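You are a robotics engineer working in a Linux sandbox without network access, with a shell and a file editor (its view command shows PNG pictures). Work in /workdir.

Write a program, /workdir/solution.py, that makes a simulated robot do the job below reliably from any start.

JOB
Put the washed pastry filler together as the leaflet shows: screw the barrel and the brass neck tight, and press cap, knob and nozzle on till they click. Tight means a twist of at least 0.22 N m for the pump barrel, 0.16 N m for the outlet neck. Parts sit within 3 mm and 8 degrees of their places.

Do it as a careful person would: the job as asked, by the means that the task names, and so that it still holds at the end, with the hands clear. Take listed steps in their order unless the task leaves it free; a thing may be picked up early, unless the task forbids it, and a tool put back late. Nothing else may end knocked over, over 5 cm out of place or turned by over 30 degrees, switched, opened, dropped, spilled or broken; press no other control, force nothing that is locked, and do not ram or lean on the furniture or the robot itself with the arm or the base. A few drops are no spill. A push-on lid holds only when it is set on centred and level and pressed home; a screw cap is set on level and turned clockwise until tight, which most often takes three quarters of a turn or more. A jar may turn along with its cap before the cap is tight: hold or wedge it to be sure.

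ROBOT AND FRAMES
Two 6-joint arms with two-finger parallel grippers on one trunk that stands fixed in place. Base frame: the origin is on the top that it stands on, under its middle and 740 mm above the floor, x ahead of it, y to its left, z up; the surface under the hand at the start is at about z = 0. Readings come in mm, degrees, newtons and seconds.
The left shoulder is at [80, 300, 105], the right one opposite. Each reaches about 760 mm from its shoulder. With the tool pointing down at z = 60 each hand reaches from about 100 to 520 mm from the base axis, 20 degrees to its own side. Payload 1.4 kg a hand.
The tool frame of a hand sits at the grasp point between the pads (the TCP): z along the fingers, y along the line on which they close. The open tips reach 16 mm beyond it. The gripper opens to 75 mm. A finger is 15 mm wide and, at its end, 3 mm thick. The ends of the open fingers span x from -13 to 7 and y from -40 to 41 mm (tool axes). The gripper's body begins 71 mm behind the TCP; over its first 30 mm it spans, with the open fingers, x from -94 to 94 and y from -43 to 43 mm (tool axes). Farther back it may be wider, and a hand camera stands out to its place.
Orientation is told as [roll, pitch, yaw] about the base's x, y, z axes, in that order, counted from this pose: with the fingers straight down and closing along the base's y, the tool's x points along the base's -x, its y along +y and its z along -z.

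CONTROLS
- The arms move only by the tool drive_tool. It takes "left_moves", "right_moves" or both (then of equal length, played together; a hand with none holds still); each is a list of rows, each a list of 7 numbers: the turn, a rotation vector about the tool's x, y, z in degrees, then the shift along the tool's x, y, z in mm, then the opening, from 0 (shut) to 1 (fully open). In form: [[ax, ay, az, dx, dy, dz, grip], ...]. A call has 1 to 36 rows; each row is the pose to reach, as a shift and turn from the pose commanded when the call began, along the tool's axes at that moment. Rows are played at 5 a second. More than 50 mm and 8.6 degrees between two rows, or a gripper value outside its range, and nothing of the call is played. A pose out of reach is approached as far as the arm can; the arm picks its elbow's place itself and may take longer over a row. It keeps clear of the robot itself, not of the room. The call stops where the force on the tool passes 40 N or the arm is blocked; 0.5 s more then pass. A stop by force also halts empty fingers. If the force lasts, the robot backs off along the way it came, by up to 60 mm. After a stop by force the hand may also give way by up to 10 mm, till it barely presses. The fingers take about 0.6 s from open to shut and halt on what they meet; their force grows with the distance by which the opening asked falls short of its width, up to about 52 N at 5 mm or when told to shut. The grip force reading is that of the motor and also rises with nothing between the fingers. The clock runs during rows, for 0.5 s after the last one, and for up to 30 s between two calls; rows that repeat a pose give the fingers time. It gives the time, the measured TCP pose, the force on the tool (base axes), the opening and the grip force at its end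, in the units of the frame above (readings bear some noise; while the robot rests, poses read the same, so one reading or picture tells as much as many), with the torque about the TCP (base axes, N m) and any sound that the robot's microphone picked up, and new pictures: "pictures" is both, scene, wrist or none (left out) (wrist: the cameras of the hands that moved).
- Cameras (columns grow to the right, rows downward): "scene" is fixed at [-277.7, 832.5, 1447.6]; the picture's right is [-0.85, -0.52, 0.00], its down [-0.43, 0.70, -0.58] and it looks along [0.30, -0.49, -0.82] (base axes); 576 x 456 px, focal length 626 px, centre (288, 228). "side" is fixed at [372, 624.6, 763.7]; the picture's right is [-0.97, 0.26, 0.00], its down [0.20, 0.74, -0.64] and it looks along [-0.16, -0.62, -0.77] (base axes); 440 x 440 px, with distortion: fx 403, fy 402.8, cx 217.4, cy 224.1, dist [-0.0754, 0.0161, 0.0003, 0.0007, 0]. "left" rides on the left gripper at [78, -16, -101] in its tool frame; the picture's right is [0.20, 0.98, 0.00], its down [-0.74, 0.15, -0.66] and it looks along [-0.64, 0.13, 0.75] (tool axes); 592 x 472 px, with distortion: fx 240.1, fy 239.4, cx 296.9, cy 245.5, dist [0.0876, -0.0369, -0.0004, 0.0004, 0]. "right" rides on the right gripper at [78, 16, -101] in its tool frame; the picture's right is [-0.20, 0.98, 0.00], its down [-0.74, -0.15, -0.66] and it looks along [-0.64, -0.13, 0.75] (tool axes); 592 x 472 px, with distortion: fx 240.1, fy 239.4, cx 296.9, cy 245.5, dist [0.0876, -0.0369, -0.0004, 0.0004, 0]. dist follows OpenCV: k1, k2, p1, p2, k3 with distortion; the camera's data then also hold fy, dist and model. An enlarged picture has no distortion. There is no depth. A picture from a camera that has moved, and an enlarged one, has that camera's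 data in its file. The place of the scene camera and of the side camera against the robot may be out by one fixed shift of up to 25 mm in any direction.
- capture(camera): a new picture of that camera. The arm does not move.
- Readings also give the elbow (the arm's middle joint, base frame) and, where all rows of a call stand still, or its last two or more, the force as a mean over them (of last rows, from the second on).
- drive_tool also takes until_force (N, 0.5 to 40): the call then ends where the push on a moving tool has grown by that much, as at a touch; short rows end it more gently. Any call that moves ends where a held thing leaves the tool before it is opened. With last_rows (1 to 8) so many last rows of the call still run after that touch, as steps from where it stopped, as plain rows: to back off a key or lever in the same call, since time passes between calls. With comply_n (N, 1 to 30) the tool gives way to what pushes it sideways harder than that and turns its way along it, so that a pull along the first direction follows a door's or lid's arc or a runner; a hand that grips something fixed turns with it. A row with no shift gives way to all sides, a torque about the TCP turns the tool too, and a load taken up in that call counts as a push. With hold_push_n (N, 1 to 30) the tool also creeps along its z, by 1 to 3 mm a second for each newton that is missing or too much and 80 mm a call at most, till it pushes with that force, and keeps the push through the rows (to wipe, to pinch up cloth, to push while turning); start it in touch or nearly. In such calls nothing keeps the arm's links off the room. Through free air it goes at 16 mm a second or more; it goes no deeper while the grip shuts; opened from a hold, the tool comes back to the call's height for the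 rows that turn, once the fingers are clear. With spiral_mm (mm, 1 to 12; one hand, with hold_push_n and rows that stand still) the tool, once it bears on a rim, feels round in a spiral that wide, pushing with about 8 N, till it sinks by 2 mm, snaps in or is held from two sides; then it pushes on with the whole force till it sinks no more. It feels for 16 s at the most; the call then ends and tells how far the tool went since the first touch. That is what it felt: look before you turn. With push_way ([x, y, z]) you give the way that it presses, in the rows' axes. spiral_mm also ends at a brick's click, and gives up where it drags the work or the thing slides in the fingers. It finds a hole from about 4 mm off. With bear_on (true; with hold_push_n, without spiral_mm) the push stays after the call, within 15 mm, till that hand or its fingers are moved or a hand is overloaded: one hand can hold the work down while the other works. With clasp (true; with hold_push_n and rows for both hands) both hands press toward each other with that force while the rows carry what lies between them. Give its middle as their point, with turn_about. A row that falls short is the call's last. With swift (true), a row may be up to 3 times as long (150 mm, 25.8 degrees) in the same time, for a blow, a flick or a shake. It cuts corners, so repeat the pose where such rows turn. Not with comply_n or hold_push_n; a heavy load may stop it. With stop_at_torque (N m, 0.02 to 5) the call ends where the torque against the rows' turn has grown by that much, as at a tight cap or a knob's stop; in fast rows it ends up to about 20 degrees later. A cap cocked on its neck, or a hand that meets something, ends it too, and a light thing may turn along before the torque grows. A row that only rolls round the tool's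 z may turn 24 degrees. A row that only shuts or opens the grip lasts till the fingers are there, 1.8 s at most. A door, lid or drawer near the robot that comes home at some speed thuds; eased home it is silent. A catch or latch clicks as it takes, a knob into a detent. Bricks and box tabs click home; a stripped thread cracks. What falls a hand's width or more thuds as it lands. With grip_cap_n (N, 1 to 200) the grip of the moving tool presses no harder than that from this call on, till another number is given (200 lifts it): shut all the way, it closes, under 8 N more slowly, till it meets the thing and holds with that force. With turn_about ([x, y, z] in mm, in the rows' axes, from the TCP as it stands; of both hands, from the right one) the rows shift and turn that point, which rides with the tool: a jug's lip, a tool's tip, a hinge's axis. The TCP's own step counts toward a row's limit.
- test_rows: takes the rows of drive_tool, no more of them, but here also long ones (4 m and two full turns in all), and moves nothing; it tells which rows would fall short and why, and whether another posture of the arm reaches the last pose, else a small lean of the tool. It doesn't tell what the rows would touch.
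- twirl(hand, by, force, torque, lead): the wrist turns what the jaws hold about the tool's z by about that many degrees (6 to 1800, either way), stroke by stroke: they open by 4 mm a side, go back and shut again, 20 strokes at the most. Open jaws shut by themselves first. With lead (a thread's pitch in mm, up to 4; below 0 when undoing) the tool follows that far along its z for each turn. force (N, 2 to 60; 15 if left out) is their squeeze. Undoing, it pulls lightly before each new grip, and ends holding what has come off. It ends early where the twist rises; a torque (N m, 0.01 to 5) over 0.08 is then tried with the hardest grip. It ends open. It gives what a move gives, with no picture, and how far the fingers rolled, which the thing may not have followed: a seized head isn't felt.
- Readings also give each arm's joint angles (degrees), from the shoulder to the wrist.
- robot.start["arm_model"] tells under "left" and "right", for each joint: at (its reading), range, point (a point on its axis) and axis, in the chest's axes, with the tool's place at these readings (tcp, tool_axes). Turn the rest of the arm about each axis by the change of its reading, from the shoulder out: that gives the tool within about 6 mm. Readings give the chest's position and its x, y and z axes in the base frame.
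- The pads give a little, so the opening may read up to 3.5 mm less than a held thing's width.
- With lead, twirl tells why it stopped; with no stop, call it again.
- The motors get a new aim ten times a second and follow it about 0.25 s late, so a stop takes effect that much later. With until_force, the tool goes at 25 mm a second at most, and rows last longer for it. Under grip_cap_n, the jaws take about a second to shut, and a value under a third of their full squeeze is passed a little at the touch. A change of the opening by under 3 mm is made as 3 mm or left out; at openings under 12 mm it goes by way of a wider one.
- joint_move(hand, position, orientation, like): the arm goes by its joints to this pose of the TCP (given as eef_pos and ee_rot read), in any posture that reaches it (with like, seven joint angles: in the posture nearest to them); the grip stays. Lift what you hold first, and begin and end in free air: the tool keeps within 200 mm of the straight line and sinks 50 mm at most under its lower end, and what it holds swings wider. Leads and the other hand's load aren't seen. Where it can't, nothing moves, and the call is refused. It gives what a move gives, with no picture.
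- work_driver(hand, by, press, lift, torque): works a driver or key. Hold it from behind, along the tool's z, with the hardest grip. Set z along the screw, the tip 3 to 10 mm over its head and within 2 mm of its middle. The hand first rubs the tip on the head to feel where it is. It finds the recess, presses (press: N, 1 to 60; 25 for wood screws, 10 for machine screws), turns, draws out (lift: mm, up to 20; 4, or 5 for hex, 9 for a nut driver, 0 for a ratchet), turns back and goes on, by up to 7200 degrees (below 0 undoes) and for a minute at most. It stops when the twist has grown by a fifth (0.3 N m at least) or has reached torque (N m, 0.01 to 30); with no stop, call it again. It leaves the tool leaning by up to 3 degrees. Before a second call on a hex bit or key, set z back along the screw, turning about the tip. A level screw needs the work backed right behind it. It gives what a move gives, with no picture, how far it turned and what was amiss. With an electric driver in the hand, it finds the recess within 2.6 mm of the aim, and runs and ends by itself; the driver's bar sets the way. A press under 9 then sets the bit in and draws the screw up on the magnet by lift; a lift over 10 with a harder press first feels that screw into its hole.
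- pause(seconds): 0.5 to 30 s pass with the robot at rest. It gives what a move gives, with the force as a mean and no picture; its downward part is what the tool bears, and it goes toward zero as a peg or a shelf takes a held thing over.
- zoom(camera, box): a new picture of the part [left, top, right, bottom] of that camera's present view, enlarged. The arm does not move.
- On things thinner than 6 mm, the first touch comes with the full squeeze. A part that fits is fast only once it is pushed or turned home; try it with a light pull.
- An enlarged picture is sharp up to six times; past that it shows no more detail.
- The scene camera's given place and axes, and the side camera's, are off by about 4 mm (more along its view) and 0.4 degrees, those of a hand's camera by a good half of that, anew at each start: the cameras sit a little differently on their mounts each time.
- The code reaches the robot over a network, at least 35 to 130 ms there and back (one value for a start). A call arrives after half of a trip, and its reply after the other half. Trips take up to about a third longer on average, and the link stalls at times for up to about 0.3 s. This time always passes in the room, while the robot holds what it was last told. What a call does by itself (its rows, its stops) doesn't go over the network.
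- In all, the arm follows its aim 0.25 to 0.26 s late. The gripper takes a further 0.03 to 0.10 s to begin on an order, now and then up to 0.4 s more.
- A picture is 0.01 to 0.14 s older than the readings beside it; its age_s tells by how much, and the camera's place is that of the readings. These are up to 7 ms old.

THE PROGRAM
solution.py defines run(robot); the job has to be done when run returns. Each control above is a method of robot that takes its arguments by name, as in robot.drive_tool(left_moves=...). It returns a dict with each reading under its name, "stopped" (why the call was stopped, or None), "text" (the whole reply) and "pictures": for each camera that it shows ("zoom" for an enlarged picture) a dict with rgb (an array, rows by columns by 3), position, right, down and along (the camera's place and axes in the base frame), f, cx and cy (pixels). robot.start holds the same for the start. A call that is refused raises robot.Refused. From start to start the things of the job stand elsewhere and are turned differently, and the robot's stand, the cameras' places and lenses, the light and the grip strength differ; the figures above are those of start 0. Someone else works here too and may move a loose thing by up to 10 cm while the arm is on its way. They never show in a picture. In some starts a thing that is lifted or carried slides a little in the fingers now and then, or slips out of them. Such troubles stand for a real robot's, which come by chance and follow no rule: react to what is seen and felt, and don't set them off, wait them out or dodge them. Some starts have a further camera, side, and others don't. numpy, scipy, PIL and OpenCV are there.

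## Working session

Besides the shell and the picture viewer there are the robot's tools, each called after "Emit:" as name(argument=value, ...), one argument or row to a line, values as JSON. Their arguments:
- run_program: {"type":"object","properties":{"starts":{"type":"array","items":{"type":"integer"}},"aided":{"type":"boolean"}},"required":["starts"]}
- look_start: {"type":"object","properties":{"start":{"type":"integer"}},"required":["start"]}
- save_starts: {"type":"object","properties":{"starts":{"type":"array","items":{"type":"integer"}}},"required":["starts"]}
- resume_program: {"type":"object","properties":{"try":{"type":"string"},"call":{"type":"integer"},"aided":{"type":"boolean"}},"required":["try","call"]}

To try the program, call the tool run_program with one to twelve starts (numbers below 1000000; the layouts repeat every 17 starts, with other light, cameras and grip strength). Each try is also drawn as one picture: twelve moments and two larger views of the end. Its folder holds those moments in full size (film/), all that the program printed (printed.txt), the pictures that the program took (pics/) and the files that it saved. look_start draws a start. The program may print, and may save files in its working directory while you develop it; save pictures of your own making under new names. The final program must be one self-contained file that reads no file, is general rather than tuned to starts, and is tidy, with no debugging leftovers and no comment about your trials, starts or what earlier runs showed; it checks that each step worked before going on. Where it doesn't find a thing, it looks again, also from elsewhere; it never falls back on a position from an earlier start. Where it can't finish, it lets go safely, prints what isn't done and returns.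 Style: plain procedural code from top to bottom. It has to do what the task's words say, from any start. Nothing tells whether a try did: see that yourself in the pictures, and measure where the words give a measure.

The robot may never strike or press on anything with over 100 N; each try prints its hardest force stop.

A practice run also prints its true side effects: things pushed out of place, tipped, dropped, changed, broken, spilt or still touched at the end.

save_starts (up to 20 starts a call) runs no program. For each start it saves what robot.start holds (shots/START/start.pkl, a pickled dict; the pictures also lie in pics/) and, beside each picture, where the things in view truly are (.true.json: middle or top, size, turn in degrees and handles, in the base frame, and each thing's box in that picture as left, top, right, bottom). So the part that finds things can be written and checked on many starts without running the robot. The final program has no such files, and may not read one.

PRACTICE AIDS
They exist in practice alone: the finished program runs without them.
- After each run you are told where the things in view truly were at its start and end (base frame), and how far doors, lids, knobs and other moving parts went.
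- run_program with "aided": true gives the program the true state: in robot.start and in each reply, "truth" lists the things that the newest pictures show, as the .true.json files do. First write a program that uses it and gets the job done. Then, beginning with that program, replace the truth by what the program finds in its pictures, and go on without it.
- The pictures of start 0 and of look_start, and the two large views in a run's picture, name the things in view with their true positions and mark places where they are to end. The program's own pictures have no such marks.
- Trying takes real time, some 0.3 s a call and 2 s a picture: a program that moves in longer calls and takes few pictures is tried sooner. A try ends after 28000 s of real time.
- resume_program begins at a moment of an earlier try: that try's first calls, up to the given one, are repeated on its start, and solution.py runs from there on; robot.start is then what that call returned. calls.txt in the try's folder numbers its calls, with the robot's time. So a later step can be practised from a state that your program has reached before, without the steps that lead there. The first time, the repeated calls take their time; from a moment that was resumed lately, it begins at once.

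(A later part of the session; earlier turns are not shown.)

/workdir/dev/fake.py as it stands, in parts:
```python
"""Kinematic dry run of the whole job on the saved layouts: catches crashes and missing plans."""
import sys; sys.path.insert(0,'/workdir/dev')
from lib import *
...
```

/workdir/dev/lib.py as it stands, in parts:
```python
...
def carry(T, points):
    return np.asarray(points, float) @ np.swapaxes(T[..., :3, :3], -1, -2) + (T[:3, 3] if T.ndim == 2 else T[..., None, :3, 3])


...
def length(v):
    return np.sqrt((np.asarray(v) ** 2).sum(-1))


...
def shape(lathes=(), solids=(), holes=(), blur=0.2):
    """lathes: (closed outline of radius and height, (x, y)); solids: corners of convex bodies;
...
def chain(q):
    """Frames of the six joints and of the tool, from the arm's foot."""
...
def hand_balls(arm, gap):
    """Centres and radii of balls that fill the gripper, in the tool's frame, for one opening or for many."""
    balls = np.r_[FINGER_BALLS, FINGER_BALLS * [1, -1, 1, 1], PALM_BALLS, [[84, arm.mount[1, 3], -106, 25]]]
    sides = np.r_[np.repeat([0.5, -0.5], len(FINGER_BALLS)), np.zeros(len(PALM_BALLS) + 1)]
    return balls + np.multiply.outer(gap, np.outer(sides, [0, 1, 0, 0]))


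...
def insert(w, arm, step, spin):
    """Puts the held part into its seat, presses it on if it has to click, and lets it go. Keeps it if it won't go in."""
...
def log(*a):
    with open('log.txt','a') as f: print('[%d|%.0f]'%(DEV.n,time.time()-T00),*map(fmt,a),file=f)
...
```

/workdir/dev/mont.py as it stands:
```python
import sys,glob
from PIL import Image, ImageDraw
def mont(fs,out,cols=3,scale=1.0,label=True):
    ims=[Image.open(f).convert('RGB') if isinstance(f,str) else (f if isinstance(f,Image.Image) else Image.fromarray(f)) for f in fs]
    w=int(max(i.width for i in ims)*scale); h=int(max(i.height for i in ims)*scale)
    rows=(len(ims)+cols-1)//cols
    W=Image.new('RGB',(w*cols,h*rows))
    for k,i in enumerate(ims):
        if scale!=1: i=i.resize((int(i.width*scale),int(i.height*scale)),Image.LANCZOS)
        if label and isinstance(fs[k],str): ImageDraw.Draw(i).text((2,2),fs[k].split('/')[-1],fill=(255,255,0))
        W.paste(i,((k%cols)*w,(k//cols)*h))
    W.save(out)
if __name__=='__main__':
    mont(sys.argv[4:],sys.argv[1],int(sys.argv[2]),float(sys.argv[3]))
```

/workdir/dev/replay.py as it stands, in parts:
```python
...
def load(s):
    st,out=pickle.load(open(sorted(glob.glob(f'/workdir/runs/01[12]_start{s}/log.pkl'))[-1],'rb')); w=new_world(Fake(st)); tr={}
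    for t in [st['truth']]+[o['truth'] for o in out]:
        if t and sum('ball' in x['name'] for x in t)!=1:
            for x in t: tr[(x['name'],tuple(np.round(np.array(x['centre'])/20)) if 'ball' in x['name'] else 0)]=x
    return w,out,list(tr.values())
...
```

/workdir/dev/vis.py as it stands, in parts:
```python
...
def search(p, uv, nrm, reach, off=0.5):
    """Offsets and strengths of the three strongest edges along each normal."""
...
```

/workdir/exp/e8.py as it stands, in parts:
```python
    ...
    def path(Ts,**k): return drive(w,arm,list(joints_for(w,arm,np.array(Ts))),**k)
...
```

```bash
cd /workdir; export OMP_NUM_THREADS=1; cat > /tmp/a2.py <<'E'
import sys,re; sys.path.insert(0,'/workdir/dev')
from lib import *
foot,mount,out=pickle.load(open('/workdir/runs/025_start0/probe.pkl','rb'))
from collections import Counter
print(Counter(re.sub(r'[\d.]+','#',r) for _,r in out).most_common(12))
for _,r in out[:8]: print(r)
E
python3 /tmp/a2.py
```

```text
[('every row is in reach', 106), ("right hand would fall short: row #, #, #, #, #, #, #, #, #, #, #, #, # (row #: the arm would meet the robot's body; short by # mm and # degrees; no clear posture reaches the last pose from here)", 8), ("right hand would fall short: row #, #, #, #, #, #, #, #, #, #, #, #, #, #, #, # (row #: the arm would meet the robot's body; short by # mm and # degrees; no clear posture reaches the last pose from here)", 8), ("right hand would fall short: row #, #, #, #, #, #, #, #, #, #, #, #, #, #, #, #, #, #, #, #, #, #, #, # (row #: the arm would meet the robot's body; short by # mm and # degrees; no clear posture reaches the last pose from here)", 7), ("right hand would fall short: row #, #, #, #, #, #, #, #, #, # (row #: the arm would meet the robot's body; short by # mm and #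 degrees; no clear posture reaches the last pose from here)", 7), ("right hand would fall short: row #, #, #, #, #, #, #, #, #, #, #, #, #, #, #, #, #, #, #, #, # (row #: the arm would meet the robot's body; short by # mm and # degrees; no clear posture reaches the last pose from here)", 6), ("right hand would fall short: row #, #, #, #, #, #, #, #, # (row #: the arm would meet the robot's body; short by # mm and # degrees; no clear posture reaches the last pose from here)", 5), ("right hand would fall short: row #, #, #, #, #, #, #, #, #, #, #, # (row #: the arm would meet the robot's body; short by # mm and # degrees; no clear posture reaches the last pose from here)", 5), ("right hand would fall short: row #, #, #, #, #, #, #, #, #, #, #, #, #, #, #, #, #, #, #, #, #, #, #, #, #, #, #, # (row #: the arm would meet the robot's body; short by # mm and # degrees; no clear posture reaches the last pose from here)", 4), ("right hand would fall short: row #, #, #, # (row #: the arm would meet the robot's body; short by # mm and # degrees; no clear posture reaches the last pose from here; it does with the tool turned by [-#, #, -#] degrees about the base axes)", 4), ("right hand would fall short: row #, #, #, #, #, #, #, #, #, #, #, #, #, # (row #: the arm would meet the robot's body; short by # mm and # degrees; no clear posture reaches the last pose from here)", 4), ("right hand would fall short: row #, #, #, #, #, #, #, #, #, #, #, #, #, #, #, #, #, #, # (row #: the arm would meet the robot's body; short by # mm and # degrees; no clear posture reaches the last pose from here)", 4)]
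every row is in reach
right hand would fall short: row 24, 25, 26, 27, 28, 29, 30, 31, 32, 33, 34, 35, 36 (row 24: the arm would meet the robot's body; short by 4.0 mm and 1.0 degrees; no clear posture reaches the last pose from here)
right hand would fall short: row 9, 10, 11, 12, 13, 14, 15, 16, 17, 18, 19, 20, 21, 22, 23, 24, 25, 26, 27, 28, 29, 30, 31, 32, 33, 34, 35, 36 (row 9: the arm would meet the robot's body; short by 6.0 mm and 1.0 degrees; no clear posture reaches the last pose from here)
right hand would fall short: row 33, 34, 35, 36 (row 33: the arm would meet the robot's body; short by 5.0 mm and 2.0 degrees; no clear posture reaches the last pose from here; it does with the tool turned by [-2.0, 11.0, -10.0] degrees about the base axes)
every row is in reach
every row is in reach
every row is in reach
every row is in reach
```

```bash
cd /workdir; export OMP_NUM_THREADS=1; cat > /tmp/a2.py <<'E'
import sys,re; sys.path.insert(0,'/workdir/dev')
from lib import *
foot,mount,out=pickle.load(open('/workdir/runs/025_start0/probe.pkl','rb'))
from collections import Counter
print(Counter(re.findall(r'\(row \d+: ([^;]*)',r)[0][:60] if 'short' in r else r for _,r in out).most_common(12))
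arm=Bag(mount=mount); b=hand_balls(arm,45); print(foot[:3,3])
def feats(q):
    fr=chain(q); c=carry(fr[-1],b[:,:3])
    up=np.array([carry(fr[1],[0,0,z]) for z in range(0,265,10)])
    d=length(c[:,None]-up)-b[:,3:]
    i,j=np.unravel_index(d.argmin(),d.shape)
    ft=np.array([[0,0,z] for z in range(-60,45,5)]); e=length(c[:,None]-ft)-b[:,3:]
    k,l=np.unravel_index(e.argmin(),e.shape)
    wc=carry(foot,c); pole=(length(wc[:,:2])-b[:,3]).min()
    return 'up %5.1f %s z%d | foot %5.1f %s z%d | pole %d low %d'%(d.min(),b[i].round().astype(int),j*10,e.min(),b[k].round().astype(int),ft[l,2],pole,(wc[:,2]-b[:,3]).min()),d.min(),e.min()
bad=[];good=[]
for qs,r in out:
    if 'body' in r:
        n=int(re.findall(r'\(row (\d+)',r)[0]); sh=float(re.findall(r'short by ([\d.]+)',r)[0])
        if n>7: bad.append((feats(qs[n-2]),qs[n-2].round(),sh))
    elif 'short' not in r: good.append((feats(qs[-1]),qs[-1].round()))
bad.sort(key=lambda x:-min(x[0][1:]))
for x in bad[:45]+bad[45::6]: print(x[0][0],x[1],x[2])
print()
good.sort(key=lambda x:min(x[0][1:]))
for x in good[:14]: print(x[0][0],x[1])
E
python3 /tmp/a2.py
```

```text
[("the arm would meet the robot's body", 152), ('every row is in reach', 106), ('joint 4, 6 at its end (1 is at the shoulder)', 1), ('joint 6 at its end (1 is at the shoulder)', 1)]
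[  60.  -300.    64.2]
up 129.1 [  84   17 -106   25] z30 | foot 149.0 [  84   17 -106   25] z40 | pole 24 low 39 [ 84.   0. 122.  75. -29. -73.] 6.0
up 122.4 [ -1 -31 -34   8] z10 | foot 141.7 [  5 -24  14   2] z25 | pole 39 low 83 [102.  -9. 121.  77.  -7.  47.] 4.0
up 122.3 [ -4 -34 -48  11] z20 | foot 127.6 [ -5 -24  14   2] z-35 | pole 48 low 2 [ 70.  19. 124.  76. -12.  60.] 7.0
up 106.7 [ -5  32 -72  16] z0 | foot 118.2 [ -5  32 -72  16] z5 | pole 115 low -9 [ 91.  -1. 148.  47.  33. -58.] 4.0
up  94.6 [ -1  31 -34   8] z0 | foot 110.4 [ 5 24 14  2] z-5 | pole 91 low 41 [ 82.  -6. 129.  75.   1. -58.] 7.0
up  88.0 [ -1 -31 -34   8] z0 | foot  98.0 [  5 -24  14   2] z-10 | pole 181 low 32 [ 26.   8. 130.  77. -17.  30.] 7.0
up  87.5 [  84   17 -106   25] z140 | foot 168.5 [  84   17 -106   25] z40 | pole 21 low 80 [ 82.   7. 108.  80. -18.   1.] 5.0
up  87.3 [-65  32 -72  16] z0 | foot 105.2 [-65  32 -72  16] z25 | pole 135 low 36 [ 85. -12. 144.  63.  31. -74.] 5.0
up  85.6 [-45 -32 -72  16] z0 | foot  96.8 [-83 -32 -72  16] z-5 | pole 133 low 24 [ 29. -18. 152.  54. -39.  75.] 8.0
up  83.9 [ -5  32 -72  16] z10 | foot 100.7 [ -5  32 -72  16] z40 | pole 147 low 45 [ 81.  -9. 142.  71.  38. -44.] 2.0
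up  82.6 [-66 -34 -48  11] z0 | foot 101.3 [-87 -34 -48  11] z40 | pole 90 low 8 [ 54.  -7. 135.  73.   4. 109.] 6.0
up  80.5 [ -5 -32 -72  16] z0 | foot  91.2 [ -5 -32 -72  16] z10 | pole 183 low 3 [  6. -18. 156.  47. -39.  48.] 3.0
up  80.0 [-83  32 -72  16] z0 | foot  96.0 [-83  32 -72  16] z15 | pole 163 low 47 [ 81. -31. 152.  55.  38. -85.] 6.0
up  79.8 [-45 -32 -72  16] z0 | foot  94.4 [-87 -34 -48  11] z-20 | pole 143 low 23 [ 27.  -6. 145.  67. -35.  63.] 9.0
up  78.7 [  84   17 -106   25] z40 | foot  93.7 [  84   17 -106   25] z40 | pole 128 low 0 [ 89. -10. 151.  46.  38. -41.] 4.0
up  76.9 [-25  32 -72  16] z0 | foot  96.7 [-25  32 -72  16] z40 | pole 143 low 13 [ 51. -32. 148.  59. -20. -93.] 4.0
up  76.1 [ -5 -32 -72  16] z0 | foot  94.6 [ -5 -32 -72  16] z35 | pole 116 low 16 [ 39. -32. 150.  55.  -8.  69.] 6.0
up  74.3 [  84   17 -106   25] z40 | foot  95.0 [  84   17 -106   25] z40 | pole 70 low -1 [ 75.  -3. 140.  54. -24.  18.] 6.0
up  70.8 [ -5 -32 -72  16] z0 | foot  89.6 [ -5 -32 -72  16] z40 | pole 154 low 36 [ 41. -31. 145.  59. -18.  42.] 5.0
up  70.4 [  1 -28 -23   6] z0 | foot  79.8 [  5 -24  14   2] z0 | pole 147 low 45 [ 40.  -1. 131.  79.  -7.  40.] 4.0
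up  70.2 [  50    0 -112   22] z70 | foot  88.8 [ -4 -34 -48  11] z40 | pole 192 low 55 [ 16. -16. 139.  71. -30.  19.] 6.0
up  68.6 [ -44    0 -130   33] z0 | foot  86.4 [ -44    0 -130   33] z40 | pole 182 low 47 [ 83. -43. 158.  54.  48. -80.] 3.0
up  67.7 [-65 -32 -72  16] z0 | foot  78.0 [-87 -34 -48  11] z0 | pole 106 low 25 [ 80.  -3. 142.  73. -27.  74.] 7.0
up  67.7 [ -4 -34 -48  11] z0 | foot  84.6 [ -4 -34 -48  11] z40 | pole 104 low 61 [ 74. -16. 139.  74. -28.  28.] 4.0
up  67.0 [-13 -25   5   2] z0 | foot  76.7 [ -5 -24  14   2] z5 | pole 90 low 43 [ 54.  -1. 130.  85.  -1.  70.] 3.0
up  66.8 [ -5  32 -72  16] z0 | foot  84.0 [ -5  32 -72  16] z40 | pole 121 low 75 [ 64. -47. 140.  73. -30. -91.] 6.0
up  65.8 [ -5  32 -72  16] z0 | foot  84.7 [ -4  34 -48  11] z30 | pole 280 low 21 [-14. -15. 140.  75. -34. -96.] 6.0
up  65.7 [-65 -32 -72  16] z0 | foot  83.9 [-45 -32 -72  16] z40 | pole 207 low 84 [ -8. -36. 144.  73. -31.  64.] 4.0
up  65.6 [ -5  32 -72  16] z0 | foot  84.8 [ -5  32 -72  16] z30 | pole 163 low 15 [ 40. -41. 152.  55. -28. -80.] 4.0
up  65.0 [  50    0 -112   22] z70 | foot  80.1 [  1 -28 -23   6] z5 | pole 217 low 26 [ 10.  -1. 139.  71. -21.  19.] 7.0
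up  65.0 [-66 -34 -48  11] z0 | foot  83.8 [-65 -32 -72  16] z40 | pole 132 low 83 [100. -41. 142.  73. -22.  76.] 8.0
up  64.8 [-66  34 -48  11] z0 | foot  84.7 [-65  32 -72  16] z40 | pole 278 low 63 [ 14. -38. 142.  70.  10. -89.] 5.0
up  64.7 [-25 -32 -72  16] z0 | foot  79.0 [ -5 -32 -72  16] z40 | pole 207 low 70 [-13. -34. 144.  71. -30.  45.] 4.0
up  64.7 [ -9 -28 -23   6] z0 | foot  82.3 [  1 -28 -23   6] z40 | pole 130 low 80 [ 39. -26. 132.  82.  -4.  61.] 4.0
up  64.5 [  5 -25   5   2] z0 | foot  83.2 [  5 -24  14   2] z25 | pole 125 low 75 [ 60. -22. 130.  83.   8.  66.] 4.0
up  64.4 [-83 -32 -72  16] z0 | foot  82.0 [-83 -32 -72  16] z40 | pole 142 low 114 [ 22. -50. 143.  69. -31.  93.] 4.0
up  64.3 [-83  32 -72  16] z0 | foot  83.4 [-87  34 -48  11] z25 | pole 337 low 70 [ -5. -21. 142.  75.  30. -72.] 8.0
up  63.8 [-65 -32 -72  16] z0 | foot  82.1 [-45 -32 -72  16] z40 | pole 128 low 73 [ 60. -32. 146.  72. -39.  59.] 8.0
up  63.7 [  50    0 -112   22] z20 | foot  76.7 [  50    0 -112   22] z40 | pole 178 low -7 [ 10. -12. 157.  43. -45.  29.] 4.0
up  63.6 [ -1 -31 -34   8] z0 | foot  80.7 [ -4 -34 -48  11] z40 | pole 168 low 88 [ 58. -44. 135.  75.  -3.  47.] 5.0
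up  63.4 [  5 -24  10   2] z0 | foot  82.2 [  5 -24  14   2] z40 | pole 142 low 94 [ 74. -26. 128.  85.   2.  61.] 7.0
up  63.1 [ -5  32 -72  16] z20 | foot  79.8 [ -4  34 -48  11] z40 | pole 297 low 51 [ 22.  -9. 142.  77.  31. -39.] 4.0
up  63.1 [ -5 -32 -72  16] z0 | foot  77.0 [ -5 -32 -72  16] z40 | pole 113 low 72 [ 68. -32. 145.  70. -38.  33.] 6.0
up  63.0 [-45 -32 -72  16] z0 | foot  77.9 [-25 -32 -72  16] z40 | pole 125 low 68 [ 51. -38. 150.  69. -42.  49.] 4.0
up  63.0 [ -1  31 -34   8] z0 | foot  81.0 [ -1  31 -34   8] z40 | pole 130 low 66 [ 95. -23. 133.  85. -29. -87.] 5.0
up  62.9 [ -4 -34 -48  11] z0 | foot  81.9 [ -5 -32 -72  16] z40 | pole 146 low 61 [ 60. -40. 140.  70.  19.  65.] 3.0
up  61.8 [ -4 -34 -48  11] z0 | foot  79.2 [ -4 -34 -48  11] z40 | pole 181 low 76 [  7. -41. 138.  74.  -2.  64.] 4.0
up  59.7 [-25  34 -48  11] z0 | foot  79.0 [-25  34 -48  11] z40 | pole 240 low 45 [   8.  -25.  137.   81.  -21. -108.] 6.0
up  58.3 [-38  28 -23   6] z0 | foot  78.0 [-38  28 -23   6] z40 | pole 296 low 62 [ -6. -19. 133.  86.   1. -92.] 4.0
up  57.9 [-45  32 -72  16] z0 | foot  71.1 [-25  32 -72  16] z40 | pole 335 low 74 [ -7. -42. 150.  72.  45. -43.] 5.0
up  55.6 [-66  34 -48  11] z0 | foot  75.5 [-66  34 -48  11] z40 | pole 267 low 58 [ 26.  -9. 137.  83.  19. -71.] 7.0
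up  52.6 [  84   17 -106   25] z90 | foot  98.9 [ -4 -34 -48  11] z40 | pole 174 low 59 [ 24. -13. 137.  73. -33.   7.] 4.0
up  46.0 [ -44    0 -130   33] z0 | foot  64.7 [ -44    0 -130   33] z40 | pole 333 low 21 [ -7. -55. 167.  47.  42. -74.] 6.0
up  41.5 [  84   17 -106   25] z130 | foot  71.2 [ 5 24 14  2] z20 | pole 149 low 64 [ 68.   3. 127.  86.  12. -19.] 6.0
up  38.8 [  84   17 -106   25] z30 | foot  57.8 [  84   17 -106   25] z40 | pole 251 low 54 [ 36. -28. 137.  56.   8. -15.] 5.0
up  36.9 [  84   17 -106   25] z30 | foot  60.7 [  84   17 -106   25] z40 | pole 297 low 42 [ -2. -19. 134.  59.  10.  -0.] 4.0
up  34.3 [  84   17 -106   25] z80 | foot  68.8 [ -5  32 -72  16] z40 | pole 298 low 61 [ 22. -33. 149.  68.  43. -17.] 7.0
up  31.3 [  84   17 -106   25] z60 | foot  66.0 [  84   17 -106   25] z40 | pole 212 low 90 [ 56. -27. 131.  79.  32.  25.] 3.0
up  29.9 [  84   17 -106   25] z90 | foot  84.3 [  84   17 -106   25] z40 | pole 197 low 87 [ 64. -27. 136.  75.  35.  -9.] 3.0
up  28.9 [  84   17 -106   25] z60 | foot  59.3 [  84   17 -106   25] z40 | pole 234 low 51 [ 27. -25. 138.  73.  13.  18.] 6.0
up  27.3 [  84   17 -106   25] z120 | foot  84.8 [  5 -24  14   2] z40 | pole 119 low 105 [ 71. -33. 128.  84. -14.  -8.] 6.0
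up  25.5 [  84   17 -106   25] z110 | foot  90.1 [  5 -24  14   2] z15 | pole 144 low 72 [ 50.  -6. 128.  84. -22. -15.] 8.0

up  23.3 [  84   17 -106   25] z110 | foot  68.6 [ 5 24 10  2] z40 | pole 128 low 96 [ 94. -36. 131.  85. -12. -25.]
up  27.8 [  84   17 -106   25] z50 | foot  45.0 [  84   17 -106   25] z40 | pole 248 low 108 [ -6. -59. 138.  64.  -9.   3.]
up  30.3 [  84   17 -106   25] z50 | foot  53.9 [  84   17 -106   25] z40 | pole 197 low 111 [ 54. -50. 134.  65.  15. -10.]
up  33.1 [  84   17 -106   25] z70 | foot  79.4 [  84   17 -106   25] z40 | pole 266 low 43 [ -2.  -8. 133.  75.   8.  13.]
up  34.7 [  84   17 -106   25] z80 | foot  83.9 [  84   17 -106   25] z40 | pole 334 low 46 [ -6.  -9. 135.  72.  18. -16.]
up  35.6 [  84   17 -106   25] z100 | foot  88.9 [  84   17 -106   25] z40 | pole 239 low 132 [ 47. -42. 125.  81.  24.   9.]
up  35.9 [  84   17 -106   25] z100 | foot  73.2 [  4 -25  -1   3] z40 | pole 153 low 118 [ 98. -56. 131.  83.   2.  11.]
up  35.9 [  84   17 -106   25] z130 | foot  91.2 [ 5 24 10  2] z40 | pole 271 low 128 [ 29. -38. 125.  86.  20.  -8.]
up  36.4 [  84   17 -106   25] z40 | foot  56.4 [  84   17 -106   25] z40 | pole 278 low 110 [ -5. -45. 133.  62.   5.   1.]
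up  36.6 [  84   17 -106   25] z50 | foot  54.5 [  84   17 -106   25] z40 | pole 244 low 122 [ 14. -58. 135.  69.  10.  14.]
up  39.9 [  84   17 -106   25] z80 | foot  90.0 [  84   17 -106   25] z40 | pole 296 low 85 [-19.  -9. 125.  85. -37. -43.]
up  40.2 [  84   17 -106   25] z90 | foot  85.5 [  84   17 -106   25] z40 | pole 86 low 105 [ 87. -27. 136.  71. -53.  -9.]
up  40.3 [  84   17 -106   25] z0 | foot  50.1 [  84   17 -106   25] z5 | pole 233 low 6 [ 50. -10. 145.  48.  48.  28.]
up  40.4 [  84   17 -106   25] z80 | foot  92.1 [  84   17 -106   25] z40 | pole 282 low 48 [ -5.  -4. 129.  76.   7.  10.]
```

```bash
cd /workdir; export OMP_NUM_THREADS=1; cat > /tmp/a3.py <<'E'
import sys,re; sys.path.insert(0,'/workdir/dev')
from lib import *
foot,mount,out=pickle.load(open('/workdir/runs/025_start0/probe.pkl','rb'))
arm=Bag(mount=mount); b=hand_balls(arm,45)
grp={'tip':b[:,2]>-8,'root':(b[:,2]<=-8)&(b[:,2]>-60),'palm':(b[:,2]==-72),'motor':(b[:,2]<-72)&(b[:,0]<10),'cam':b[:,0]>10}
free=[];edge=[]
for qs,r in out:
    if 'body' in r:
        n=int(re.findall(r'\(row (\d+)',r)[0]); free+=list(qs[:n-1])
        if n>7: edge.append(qs[n-1])
    elif 'short' not in r: free+=list(qs)
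free=np.array(free);edge=np.array(edge)
def seg(c,a,b_):
    d=b_-a; t=np.clip(((c-a[:,None])*d[:,None]).sum(-1)/(d*d).sum(-1)[:,None],0,1); return length(c-a[:,None]-t[...,None]*d[:,None])
def feats(q):
    fr=chain(q); c=carry(fr[-1],b[:,:3]); n=len(q); o=np.ones((n,1))
    wc=c+foot[:3,3]
    B={'upper':seg(c,carry(fr[1],[[0,0,60]])[:,0],carry(fr[1],[[0,0,264]])[:,0]),
       'shoulder':length(c-fr[1][:,None,:3,3]),
       'foot':seg(c,o*[0,0,-64.],o*[0,0,0.]),
       'pole':length(wc[...,:2]),
       'plate':length(np.maximum(np.abs(wc-[60,-300,6])-[40,107,6],0)),
       'rail':length(np.maximum(np.abs(wc-[0,0,10])-[20,400,10],0))}
    return {(g,k):(v-b[:,3])[:,m].min(1) for k,v in B.items() for g,m in grp.items()}
F,E=feats(free),feats(edge)
for k in F: print(k,'%.0f'%F[k].min(),'edge within 4:',(E[k]<F[k].min()+4).sum(),' below:',(E[k]<F[k].min()).sum())
res=np.array([E[k]-F[k].min() for k in F]); keys=list(F)
print(np.sort(res.min(0)).round())
for i in np.argsort(-res.min(0))[:12]: print(edge[i].round(),keys[res[:,i].argmin()],res[:,i].min().round(),(chain(edge[i])[-1][:3,3]+foot[:3,3]).round())
E
python3 /tmp/a3.py
```

```text
('tip', 'upper') 81 edge within 4: 5  below: 1
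('root', 'upper') 66 edge within 4: 10  below: 3
('palm', 'upper') 59 edge within 4: 4  below: 1
('motor', 'upper') 72 edge within 4: 2  below: 1
('cam', 'upper') 21 edge within 4: 15  below: 2
('tip', 'shoulder') 47 edge within 4: 10  below: 6
('root', 'shoulder') 44 edge within 4: 6  below: 2
('palm', 'shoulder') 51 edge within 4: 6  below: 3
('motor', 'shoulder') 41 edge within 4: 1  below: 0
('cam', 'shoulder') 31 edge within 4: 4  below: 1
('tip', 'foot') 49 edge within 4: 1  below: 1
('root', 'foot') 58 edge within 4: 2  below: 1
('palm', 'foot') 77 edge within 4: 5  below: 1
('motor', 'foot') 79 edge within 4: 1  below: 1
('cam', 'foot') 50 edge within 4: 0  below: 0
('tip', 'pole') 59 edge within 4: 0  below: 0
('root', 'pole') 21 edge within 4: 1  below: 1
('palm', 'pole') 24 edge within 4: 2  below: 1
('motor', 'pole') 41 edge within 4: 0  below: 0
('cam', 'pole') 36 edge within 4: 0  below: 0
('tip', 'plate') -2 edge within 4: 1  below: 1
('root', 'plate') 15 edge within 4: 4  below: 1
('palm', 'plate') -2 edge within 4: 0  below: 0
('motor', 'plate') 25 edge within 4: 0  below: 0
('cam', 'plate') 33 edge within 4: 0  below: 0
('tip', 'rail') -2 edge within 4: 3  below: 1
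('root', 'rail') 5 edge within 4: 1  below: 1
('palm', 'rail') 32 edge within 4: 3  below: 2
('motor', 'rail') 37 edge within 4: 1  below: 1
('cam', 'rail') 39 edge within 4: 0  below: 0
[-8. -6. -5. -5. -4. -4. -3. -3. -3. -2. -2. -2. -1. -1. -0. -0. -0. -0.  0.  0.  0.  0.  1.  1.  1.  1.  1.  1.  1.  1.  1.  2.  2.  2.  2.  2.  2.  2.  3.  3.  3.  3.  3.  3.  3.  3.  3.  4.  4.
  4.  4.  4.  4.  4.  5.  5.  5.  5.  5.  5.  5.  5.  5.  5.  6.  6.  6.  6.  6.  6.  6.  6.  6.  6.  6.  7.  7.  7.  7.  7.  8.  8.  8.  8.  8.  8.  8.  8.  8.  9.  9.  9.  9.  9.  9.  9.  9.  9.
  9. 10. 10. 10. 10. 10. 10. 10. 10. 10. 10. 11. 11. 11. 11. 11. 12. 12. 12. 12. 12. 12. 12. 13. 13. 13. 13. 14. 14. 14. 14. 14. 15. 15. 15. 16. 16. 16. 17. 17. 18. 19. 19. 19. 19. 25. 33. 41.]
[ 84.  -7. 130.  75.   1. -59.] ('root', 'upper') 41.0 [ 115. -175.   62.]
[ 27.   8. 131.  77. -17.  31.] ('root', 'upper') 33.0 [ 119. -190.   61.]
[ 25. -14. 138.  72. -34.   7.] ('palm', 'shoulder') 25.0 [ 102. -174.   85.]
[ 82.  -9. 143.  71.  39. -44.] ('root', 'plate') 19.0 [ 200. -225.   86.]
[103.  -9. 122.  77.  -7.  48.] ('palm', 'pole') 19.0 [ -27. -157.  101.]
[ 52. -33. 149.  59. -20. -94.] ('root', 'plate') 19.0 [ 141. -172.   31.]
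[ 40.  -2. 133.  79.  -8.  40.] ('root', 'upper') 19.0 [  98. -202.   66.]
[ 16. -16. 139.  60.   8. -23.] ('cam', 'shoulder') 18.0 [ 201. -300.   43.]
[ 41. -32. 146.  59. -18.  43.] ('palm', 'shoulder') 17.0 [  98. -159.   58.]
[ 68. -24. 136.  71. -23.   3.] ('cam', 'upper') 17.0 [  38. -178.   86.]
[ 58. -45. 136.  75.  -3.  48.] ('root', 'shoulder') 16.0 [  80. -186.  107.]
[ 87. -13. 145.  63.  31. -76.] ('root', 'plate') 16.0 [ 189. -185.   57.]
```

```bash
cd /workdir; export OMP_NUM_THREADS=1; cat >> /tmp/a3.py <<'E'
ims=[]
m=~grp['cam']
c=carry(chain(free)[-1],b[m,:3])+foot[:3,3]; r=np.broadcast_to(b[m,3],c.shape[:2]); c=c.reshape(-1,3); r=r.ravel()
for z in (15,45,75,105,135,165):
    im=np.zeros((400,330,3),np.uint8)
    for p,rr in zip(c[np.abs(c[:,2]-z)<r+3],r[np.abs(c[:,2]-z)<r+3]):
        cv2.circle(im,(int(p[0]+100),int(-p[1]-30)),int(np.sqrt(max(rr*rr-(p[2]-z)**2,4))),(200,200,200),-1)
    cv2.circle(im,(160,270),46,(0,0,255),1); cv2.rectangle(im,(120,163),(200,377),(0,255,0),1); cv2.putText(im,str(z),(5,20),0,.6,(0,255,255))
    ims.append(im)
cv2.imwrite('/tmp/carve.png',np.vstack([np.hstack(ims[:3]),np.hstack(ims[3:])]))
E
python3 /tmp/a3.py >/dev/null
```

```text
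(no output)
```

View /tmp/carve.png

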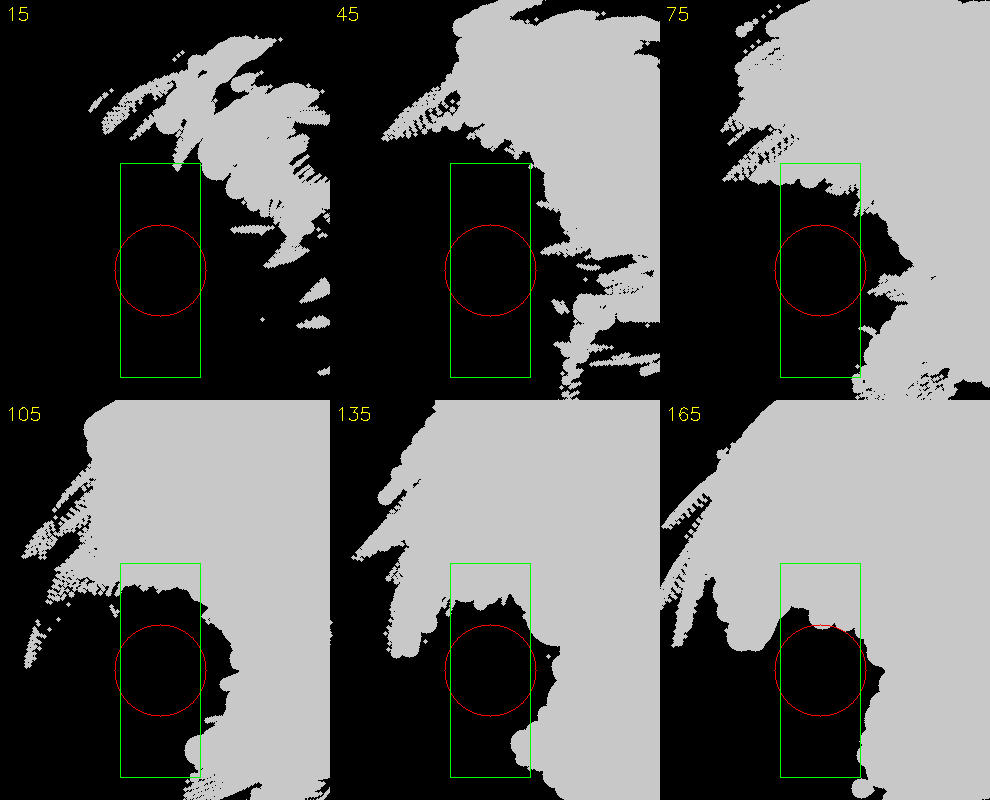

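```bash
cd /workdir; awk -F'[][|]' '$2>=470 && $2<=560' runs/024_start22/log.txt | cut -c1-200; ls runs/024_start22/ov | awk -F_ '$1>484 && $1<600' | tr '\n' ' '
```

```text
[471|1688]   turn False False 31.30 [1.9 -1.1 1.6] [-0.43 -0.26 0.07] [0.2 -0.4 0.5 -0.2 -0.0 2.2]
[475|1704] STOP drive_tool stopped in row 5 (left hand): the torque grew by the amount asked; the commanded pose is now the measured one
[475|1704]   turn True False 29.60 [4.6 -1.9 2.6] [-0.10 -0.02 0.06] [-0.09 -0.14 0.17 -0.30 -0.16 0.47]
[486|1735]   turn False True 29.20 [5.1 -1.3 4.7] [0.08 -0.01 0.83] [-0.5 -0.0 0.2 -0.5 -0.2 6.3]
[491|1746]   see neck (0.52 0.81 0.04 [0.01 0.07 -0.06 -0.01 -0.01 0.00]) 3 [ 0.1  1.2 -0.7] tilt 0/0
[491|1746]   true 38.69 [344 131  62] yaw 139 tilt 0 (39.00 84.00)
[491|1746] DONE neck
[491|1746] == CP 491 piston 
[496|1762] inspect piston 0 0.66 [-0.1  0.  -0.2] tilt 0/0
[496|1763] plan piston left lean -37 G [-2.6 0.0 103.8] first 16.16 last 6.50 onward 6.50 0
[500|1778]   see piston (0.45 0.90 0.20 [-0.16 -0.00 0.57 -0.31 -0.11 -0.00]) 1 [-0.2 -0.1  0.1] tilt 1/0
[501|1779]    reach [0.0 -0.7 -5.5]
[502|1780]    reach [3.2 -3.3 3.3]
[503|1781]    reach [0.7 -0.9 1.2]
[504|1783]    reach [-1.3 1.3 -2.6]
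[505|1784]    reach [0.10 0.55 -0.76]
[506|1785]   see piston (0.52 1 0.12 [0.14 -0.06 0.02 -0.10 -0.11 0.00]) 1 [-0.3 -0.1  0.2] tilt 1/0
[507|1788]    reach [0.05 0.06 -0.21]
[507|1788]   close piston [0.13 0.08 0.17 -0.24 -0.04 -0.13]
[508|1790]   gap 8.80 10
[510|1794]   see piston (0.25 0.83 0.28 [-2.6 1.9 -0.7 1.2 1.5 0.0]) 1 [ 0.1 -0.1 17. ] tilt 2/1
[510|1795]   see piston (0.26 0.84 0.27 [-1.6 1.2 -2.2 0.9 1.2 -0.0]) 1 [ 0.1 -0.1 17. ] tilt 2/1
[512|1804]    reach [3.0 -2.1 5.0]
[513|1807]    reach [4.8 -2.7 4.7]
[514|1810]    reach [4.3 -2.5 3.0]
[515|1813]    reach [3.2 -1.6 2.7]
[516|1814]   see piston (0.42 0.85 1.48 [-3.5 3.2 -4.9 2.6 3.0 -0.1]) 1 [-1.5  3.5 11.2] tilt 2/1
[516|1814]   over seat [4.7 -2.2 0.4 1.3 1.4 0.2]
[517|1819]    reach [2.2 -0.6 4.9]
[518|1821]    reach [3.3 -0.7 3.5]
[519|1824]    reach [3.1 -0.8 2.9]
[520|1827]    reach [4.2 -1.2 3.4]
[521|1828]   see piston (0.41 0.85 2.78 [-3.2 2.4 -0.4 1.7 2.3 -0.0]) 0 [-1.2  1.6  7. ] tilt 1/1
[521|1828]   over seat [2.2 -1.5 3.2 1.0 1.1 -0.1]
[522|1832]    reach [0.3 0.2 3.1]
[523|1835]    reach [1.2 0.1 2.8]
[524|1837]    reach [2.1 -0.1 2.6]
[525|1841]    reach [2.6 -0.5 2.5]
[525|1841] == CP 525 piston held 114
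[527|1848]   see piston (0.28 0.85 6.81 [-1.7 3.5 0.3 1.7 0.7 0.0]) 0 [-0.7  5.4  3.3] tilt 2/3
[527|1848]   depth -4.50 [0.6 1.0 25.5] [0.00 0.00 0.00 0.00 0.00 0.00]
[529|1854]   see piston (0.28 0.85 2.38 [-2.1 2.7 -0.1 1.5 1.1 -0.0]) 0 [-0.6  4.7  2.2] tilt 1/4
[529|1854]   depth -3.39 [-1.5 1.6 27.6] [0.00 0.00 0.00 0.00 0.00 0.00]
[531|1877]   see piston (0.41 0.85 3.70 [-3.0 1.5 -0.4 1.0 1.9 -0.0]) 1 [-1.5  4.8  9.8] tilt 1/1
[531|1877]   depth -11.03 [-0.5 0.8 24.1] [0.21 -0.37 -0.57 -0.45 -0.09 -0.15]
[532|1881]    reach [-1.2 0.6 2.5]
[533|1884]    reach [-2.3 1.0 0.8]
[534|1886]    reach [-1.0 1.5 0.4]
[535|1889]    reach [1.1 0.4 0.9]
[536|1891]   see piston (0.37 0.84 1.06 [1.4 -1.6 0.3 -0.8 -0.7 -0.0]) 0 [-0.9  1.2  5. ] tilt 2/3
[536|1891]   over seat [3.3 -2.6 1.2 -1.3 -1.0 0.4]
[537|1894]    reach [2.7 -1.0 4.2]
[538|1898]    reach [3.3 -1.1 2.0]
[539|1901]    reach [3.7 -1.3 1.9]
[540|1903]    reach [2.2 -1.0 1.8]
[540|1903] == CP 540 piston held 114
[542|1911]   see piston (0.31 0.85 1.64 [-0.9 1.7 0.2 1.0 0.5 -0.0]) 0 [-0.3  3.2  2.3] tilt 2/1
[542|1911]   depth -2.55 [0.0 2.6 25.6] [0.00 0.00 0.00 0.00 0.00 0.00]
[544|1916]   see piston (0.28 0.85 1.30 [-1.1 1.8 0.1 0.9 0.6 -0.0]) 0 [-1.   2.8  0.1] tilt 1/1
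[544|1916]   depth -1.33 [-1.6 2.0 29.4] [0.00 0.00 0.00 0.00 0.00 0.00]
[546|1937]   see piston (0.40 0.85 2.06 [-2.8 2.1 -0.3 1.3 1.6 -0.0]) 0 [-1.   1.   1.5] tilt 1/0
[546|1937]   depth -1.71 [-0.6 1.4 26.6] [0.00 0.00 0.00 0.00 0.00 0.00]
[548|1944]   see piston (0.17 0.85 8.04 [2.5 -4.2 0.1 -2.1 -1.4 0.0]) 0 [-4.8 -5.2  5.3] tilt 3/8
[548|1944]   see piston (0.43 0.78 1.88 [6.1 -9.0 -4.0 -4.0 -2.1 0.1]) 0 [-1.9  0.3  0.8] tilt 2/8
[548|1944]   over seat [-1.9 0.9 -12.0 -2.0 -0.4 0.3]
[549|1948]    reach [-2.3 0.4 -4.0]
[550|1951]    reach [-3.0 0.7 -3.8]
[551|1954]    reach [-3.7 0.2 -3.7]
[552|1957]    reach [-4.2 0.4 -3.9]
[553|1958]   see piston (0.48 0.77 3.47 [4.0 -3.5 -0.1 -2.0 -2.2 -0.0]) 0 [-1.2  0.2  0.4] tilt 2/8
[553|1959]   over seat [-2.0 0.3 -4.4 -1.1 -1.1 0.0]
[554|1962]    reach [-0.8 -0.1 -2.1]
[555|1965]    reach [-0.1 -0.3 -1.8]
[556|1968]    reach [-0.7 0.0 -2.1]
[557|1970]    reach [-0.6 0.0 -2.1]
[557|1970] == CP 557 piston held 114
[559|1977]   see piston (0.38 0.86 0.92 [-2.0 1.4 -0.2 0.7 1.0 0.0]) 1 [-1.5  4.4  3. ] tilt 2/4
[559|1977]   depth -3.25 [-2.6 1.3 18.8] [0.26 -0.30 -0.49 -0.40 -0.15 -0.11]
491_neck.jpg 496_piston_i0.jpg 496_piston_i1.jpg 500_piston.jpg 506_piston.jpg 510_piston.jpg 516_piston.jpg 521_piston.jpg 527_piston.jpg 529_piston.jpg 531_piston.jpg 536_piston.jpg 542_piston.jpg 544_piston.jpg 546_piston.jpg 548_piston.jpg 553_piston.jpg 559_piston.jpg 561_piston.jpg 563_piston.jpg 568_piston.jpg 574_piston.jpg 576_piston.jpg 578_piston.jpg 584_piston_i0.jpg 584_piston_i1.jpg 594_piston_i0.jpg 594_piston_i1.jpg 
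```

```bash
cd /workdir; python3 dev/mont.py /tmp/m.png 2 1.0 runs/024_start22/ov/{506,510,516,527}_piston.jpg; sed -n '/^50[5-9] /p;/^51[0-6] /p' runs/024_start22/q.txt | cut -d' ' -f1,3-12
```

```text
505 42.9 37.1 0.0 58.2 50.7 91.6 0.1 6.5 -5.3 2.5
507 43.0 36.3 0.0 64.0 45.4 91.6 0.1 6.5 -5.8 2.4
508 43.0 36.1 0.0 64.3 45.2 91.6 0.1 5.4 -4.9 1.3
509 43.1 37.7 0.0 51.2 56.1 91.7 0.1 -6.5 5.9 -4.1
511 18.3 -12.5 0.0 96.8 60.4 90.7 -0.7 2.2 -1.1 4.5
512 18.2 -11.8 0.0 96.1 60.9 90.2 -1.4 -3.0 0.8 7.6
513 18.4 -11.2 0.0 95.6 61.0 90.3 -1.5 -2.6 1.2 10.3
514 18.3 -11.6 0.0 96.3 60.6 90.4 -1.5 -1.8 0.1 13.5
515 18.2 -11.8 0.0 96.6 60.5 90.4 -1.5 0.3 0.2 13.9
```

View /tmp/m.png

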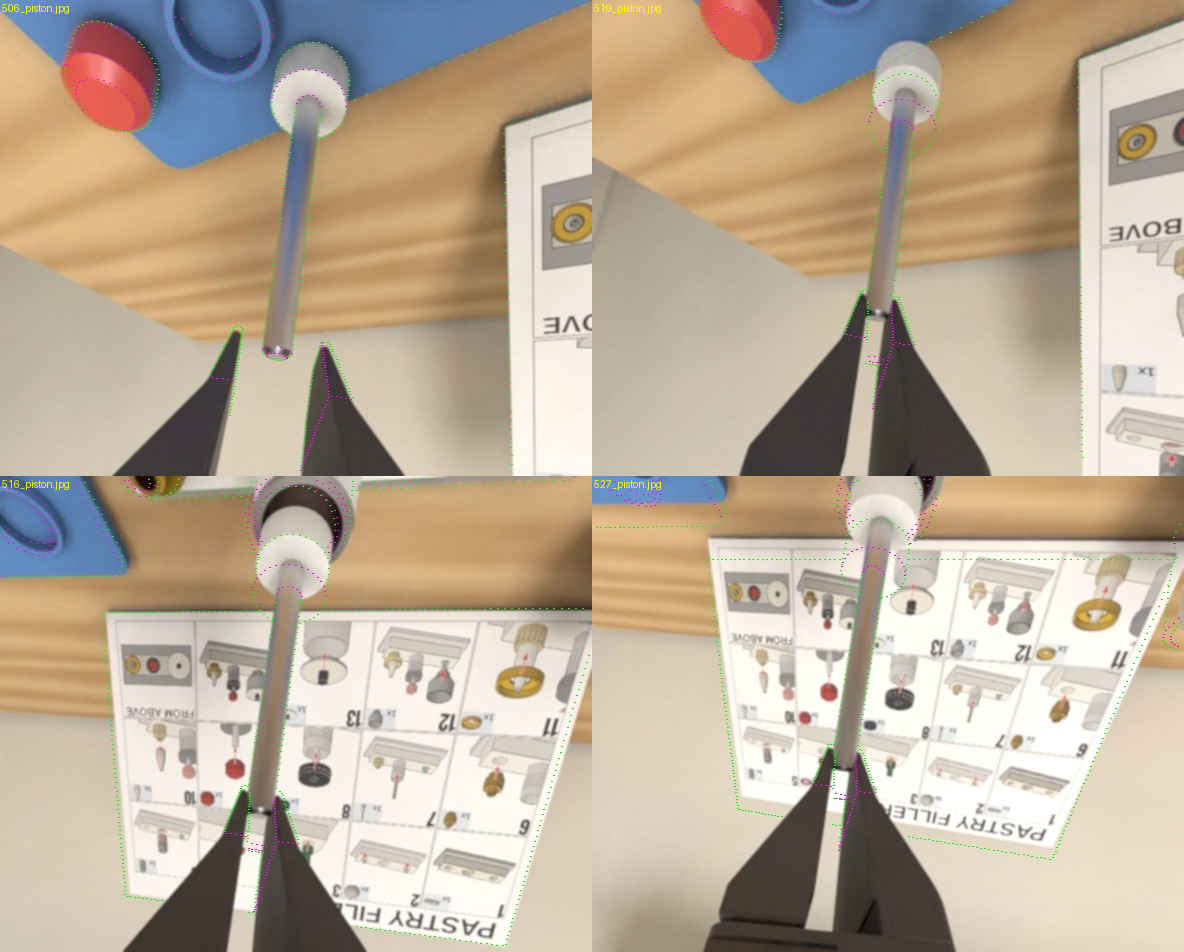

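```bash
cd /workdir; python3 - <<'E'
import re,glob
for f in sorted(glob.glob('runs/02[34]_*/log.txt')):
    held=False
    for l in open(f):
        if ' gap ' in l: held=True
        if 'DONE' in l or 'SLIPPED' in l or 'inspect' in l or ' down ' in l and 'set down' not in l or 'stroke' in l: held=False
        if 'SLIPPED' in l: print(f[5:-8],l.strip())
        m=re.search(r'see (\S+(?: 2)?) \((\S+) (\S+) (\S+) \[(.*?)\]\) (\d+) \[(.*?)\] tilt (\d+)/(\d+)',l)
        if m and held:
            st=[float(v) for v in m[5].split()]; e=[float(v) for v in m[7].split()]
            if float(m[2])<0.36 or max(map(abs,e))>5.5 or abs(int(m[8])-int(m[9]))>5 and 'ball' not in l or float(m[4])>8:
                if '024_start22' in f and 'piston' in l: continue
                print(f[5:-8],l.strip()[:150])
E
```

```text
023_start1 [120|317]   see ball 2 (0.51 0.74 0.04 [0.21 0.26 0.26 0.33 -0.19 -0.01]) 1 [-3.2  1.7 -6.7] tilt 1/2
023_start1 [221|653]   see barrel (0.47 0.88 12.80 [5.0 -0.2 0.3 -0.3 -4.2 0.0]) 1 [-0.3 -1.3  0.8] tilt 85/85
023_start4 [198|645]   see cage (0.60 0.87 9.49 [1.4 -0.7 -0.3 0.1 1.4 -0.3]) 1 [-0.2 -0.5 -0.6] tilt 92/91
023_start6 [118|331]   see ball 2 (0.53 0.69 2.29 [0.7 1.5 -2.2 0.6 0.1 0.1]) 1 [-1.4  5.3 -5.7] tilt 1/6
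023_start6 [121|340]   see ball 2 (0.52 0.74 0.06 [-0.17 0.13 0.21 0.04 0.07 -0.00]) 1 [  3.7   0.7 -10.8] tilt 1/6
023_start6 [123|343]   see ball 2 (0.51 0.74 0.03 [-0.08 0.14 0.21 0.09 0.09 0.00]) 1 [  3.6   1.7 -10.9] tilt 1/6
024_start17 [326|1319] SLIPPED
024_start17 [557|2250]   see knob (0.38 0.90 4.27 [1.2 -0.3 3.7 0.2 -5.2 -0.2]) 2 [-5.4 -0.4 -1.3] tilt 78/125
024_start17 [559|2259]   see knob (0.39 0.88 0.63 [0.36 -0.23 0.15 -0.32 -0.87 -0.05]) 1 [-4.6  0.1 -2.4] tilt 89/137
024_start17 [642|2526]   see nozzle (0.32 0.83 0.20 [0.14 0.02 0.27 -0.03 0.07 0.00]) 1 [ 1.2 -0.   1.1] tilt 100/101
024_start19 [138|467] SLIPPED
024_start22 [580|2063] SLIPPED
024_start23 [506|1872]   see cap (0.63 0.84 0.28 [0.38 0.02 0.36 0.92 -0.12 0.01]) 1 [-3.1 -6.6  1.9] tilt 0/1
024_start25 [631|2253]   see nozzle (0.30 0.74 0.05 [0.12 -0.01 0.03 -0.01 0.11 0.00]) 0 [1.3 0.5 1.9] tilt 102/102
024_start25 [654|2312]   see nozzle (0.34 0.80 0.25 [0.32 0.13 -0.90 0.39 -0.10 0.02]) 1 [-0.2  0.   0.9] tilt 101/101
024_start25 [789|2655]   see cover (0.73 0.82 10.28 [-2.0 -0.3 0.1 -0.7 5.0 0.0]) 5 [ 0.8  2.2 -0.3] tilt 4/4
024_start26 [240|810] SLIPPED
024_start30 [873|2876]   see hopper (0.22 1 4.88 [2.2 1.1 -0.2 2.5 1.6 1.9]) 7 [-6.9 -1.6 13.2] tilt 0/2
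024_start30 [873|2877]   see hopper (0.72 1 10.05 [5.9 -2.8 -13.5 -1.0 -1.5 1.1]) 7 [-2.   0.2 -0.3] tilt 2/2
024_start31 [95|399]   see ball (0.44 0.75 0.06 [0.06 -0.17 0.31 -0.20 -0.06 0.01]) 1 [  1.9  -7.3 -10.5] tilt 2/24
024_start31 [99|416]   see ball (0.54 0.73 0.18 [0.18 0.53 0.62 0.29 -0.04 -0.01]) 1 [-0.8  7.2 -9.8] tilt 1/25
024_start31 [102|422]   see ball (0.57 0.74 0.10 [0.07 0.37 0.38 0.25 -0.00 -0.01]) 1 [-0.5  6.7 -9.1] tilt 0/25
024_start31 [656|2448] SLIPPED
024_start31 [763|2721]   see nozzle (0.35 0.73 0.10 [-0.21 -0.12 -0.52 -0.31 0.54 -0.02]) 0 [ 1.1 -0.1  1.6] tilt 101/101
024_start31 [874|3012]   see hopper (0.76 1 29.16 [-1.7 -2.5 1.7 -1.9 1.1 -0.1]) 2 [-1.5  0.6  1.3] tilt 3/3
024_start31 [878|3027]   see hopper (0.14 1 1.51 [1.3 -0.6 0.2 -0.6 -1.2 -0.1]) 0 [ -2.5   2.5 -11.2] tilt 0/6
024_start31 [878|3027]   see hopper (0.79 1 3.56 [-4.0 -6.6 3.9 -5.1 2.4 -0.1]) 0 [-2.6 -1.1 -7.6] tilt 5/6
024_start31 [884|3050]   see hopper (0.32 1 7.89 [0.2 0.9 -0.6 1.1 -0.4 -0.1]) 1 [-1.5 -2.1  2.5] tilt 1/3
024_start31 [886|3056]   see hopper (0.77 1 13.72 [2.1 1.4 -0.2 1.0 -1.0 0.1]) 2 [-0.7 -0.   1.1] tilt 2/3
024_start31 [893|3094]   see hopper (0.76 1 15.02 [1.3 1.8 -0.8 1.3 -0.7 0.1]) 2 [-1.2 -0.5  1.6] tilt 2/2
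024_start31 [908|3156]   see hopper (0.75 1 31.59 [1.5 2.7 -1.5 1.9 -0.9 0.1]) 1 [-1.2 -0.3  2.3] tilt 1/2
024_start31 [943|3251]   see cover (0.59 0.84 21.47 [0.4 1.1 -9.3 -3.0 0.4 -0.1]) 1 [-2.7  2.8 -0.5] tilt 3/1
```

```bash
cd /workdir; grep -v reach runs/024_start26/log.txt | awk '/CP .* barrel/{f=1} f' | cut -c1-200 | head -30; grep -v reach runs/024_start30/log.txt | grep -B6 -A3 "passed its limit" | cut -c1-200
```

```text
[223|762] == CP 223 barrel 
[227|773] ribs -4.45
[227|773] inspect barrel 0 0.53 [-0.5  0.1 -1.1] tilt 90/90
[227|774] plan barrel right lean -58 G [-9.9 0.0 55.0] first 20.49 last 8.17 onward 8.17 0
[230|785]   see barrel (0.44 0.88 0.84 [-0.9 -1.4 0.3 -0.7 0.1 0.0]) 1 [-0.9 -0.8 -0.6] tilt 90/90
[234|792]   see barrel (0.43 1 0.94 [0.39 0.27 0.24 0.07 -0.24 -0.01]) 1 [-1.  -0.6 -0.4] tilt 90/90
[236|797]   close barrel [-0.29 0.15 0.76 0.01 0.13 0.02]
[237|799]   gap 38.60 40
[239|805]   see barrel (0.55 0.80 0.82 [-0.3 1.5 0.7 1.1 0.3 -0.1]) 1 [-0.2  1.2 -1.3] tilt 89/89
[240|810] STOP drive_tool stopped in row 5 (right hand): the held thing left the tool; the commanded pose is now the measured one
[240|810] SLIPPED
[240|810] == CP 240 barrel 
[244|821] inspect barrel 0 0 None
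[283|943] END 9
[242|801]   ball 2.01 1
[242|801] DONE ball 2
[242|801] == CP 242 cage 
[247|818] inspect cage 0 0.71 [-1.6 -0.4  0.8] tilt 0/0
[247|821] plan cage left lean -20 G [-3.3 0.0 44.2] first 10.42 last 6.14 onward 6.14 0
[249|829] == CP 249 cage 
[252|840] STOP drive_tool stopped in row 14 (left hand): the force on the tool passed its limit at 49 N (the readings are from after the
[253|842] STOP drive_tool stopped in row 4 (left hand): the force on the tool passed its limit at 45 N (the readings are from after the 
[254|843] STOP drive_tool stopped in row 3 (left hand): the force on the tool passed its limit at 44 N (the readings are from after the 
[257|848] inspect cage 0 0.65 [-2.  -0.1  0.7] tilt 1/0
[257|849] plan cage left lean -30 G [-4.4 0.0 43.6] first 10.91 last 7.18 onward 7.18 0
[260|857]   see cage (0.66 1 0.26 [1.0 -0.1 -0.2 -0.8 -0.2 -0.1]) 1 [-1.9 -0.9  0.6] tilt 1/0
```

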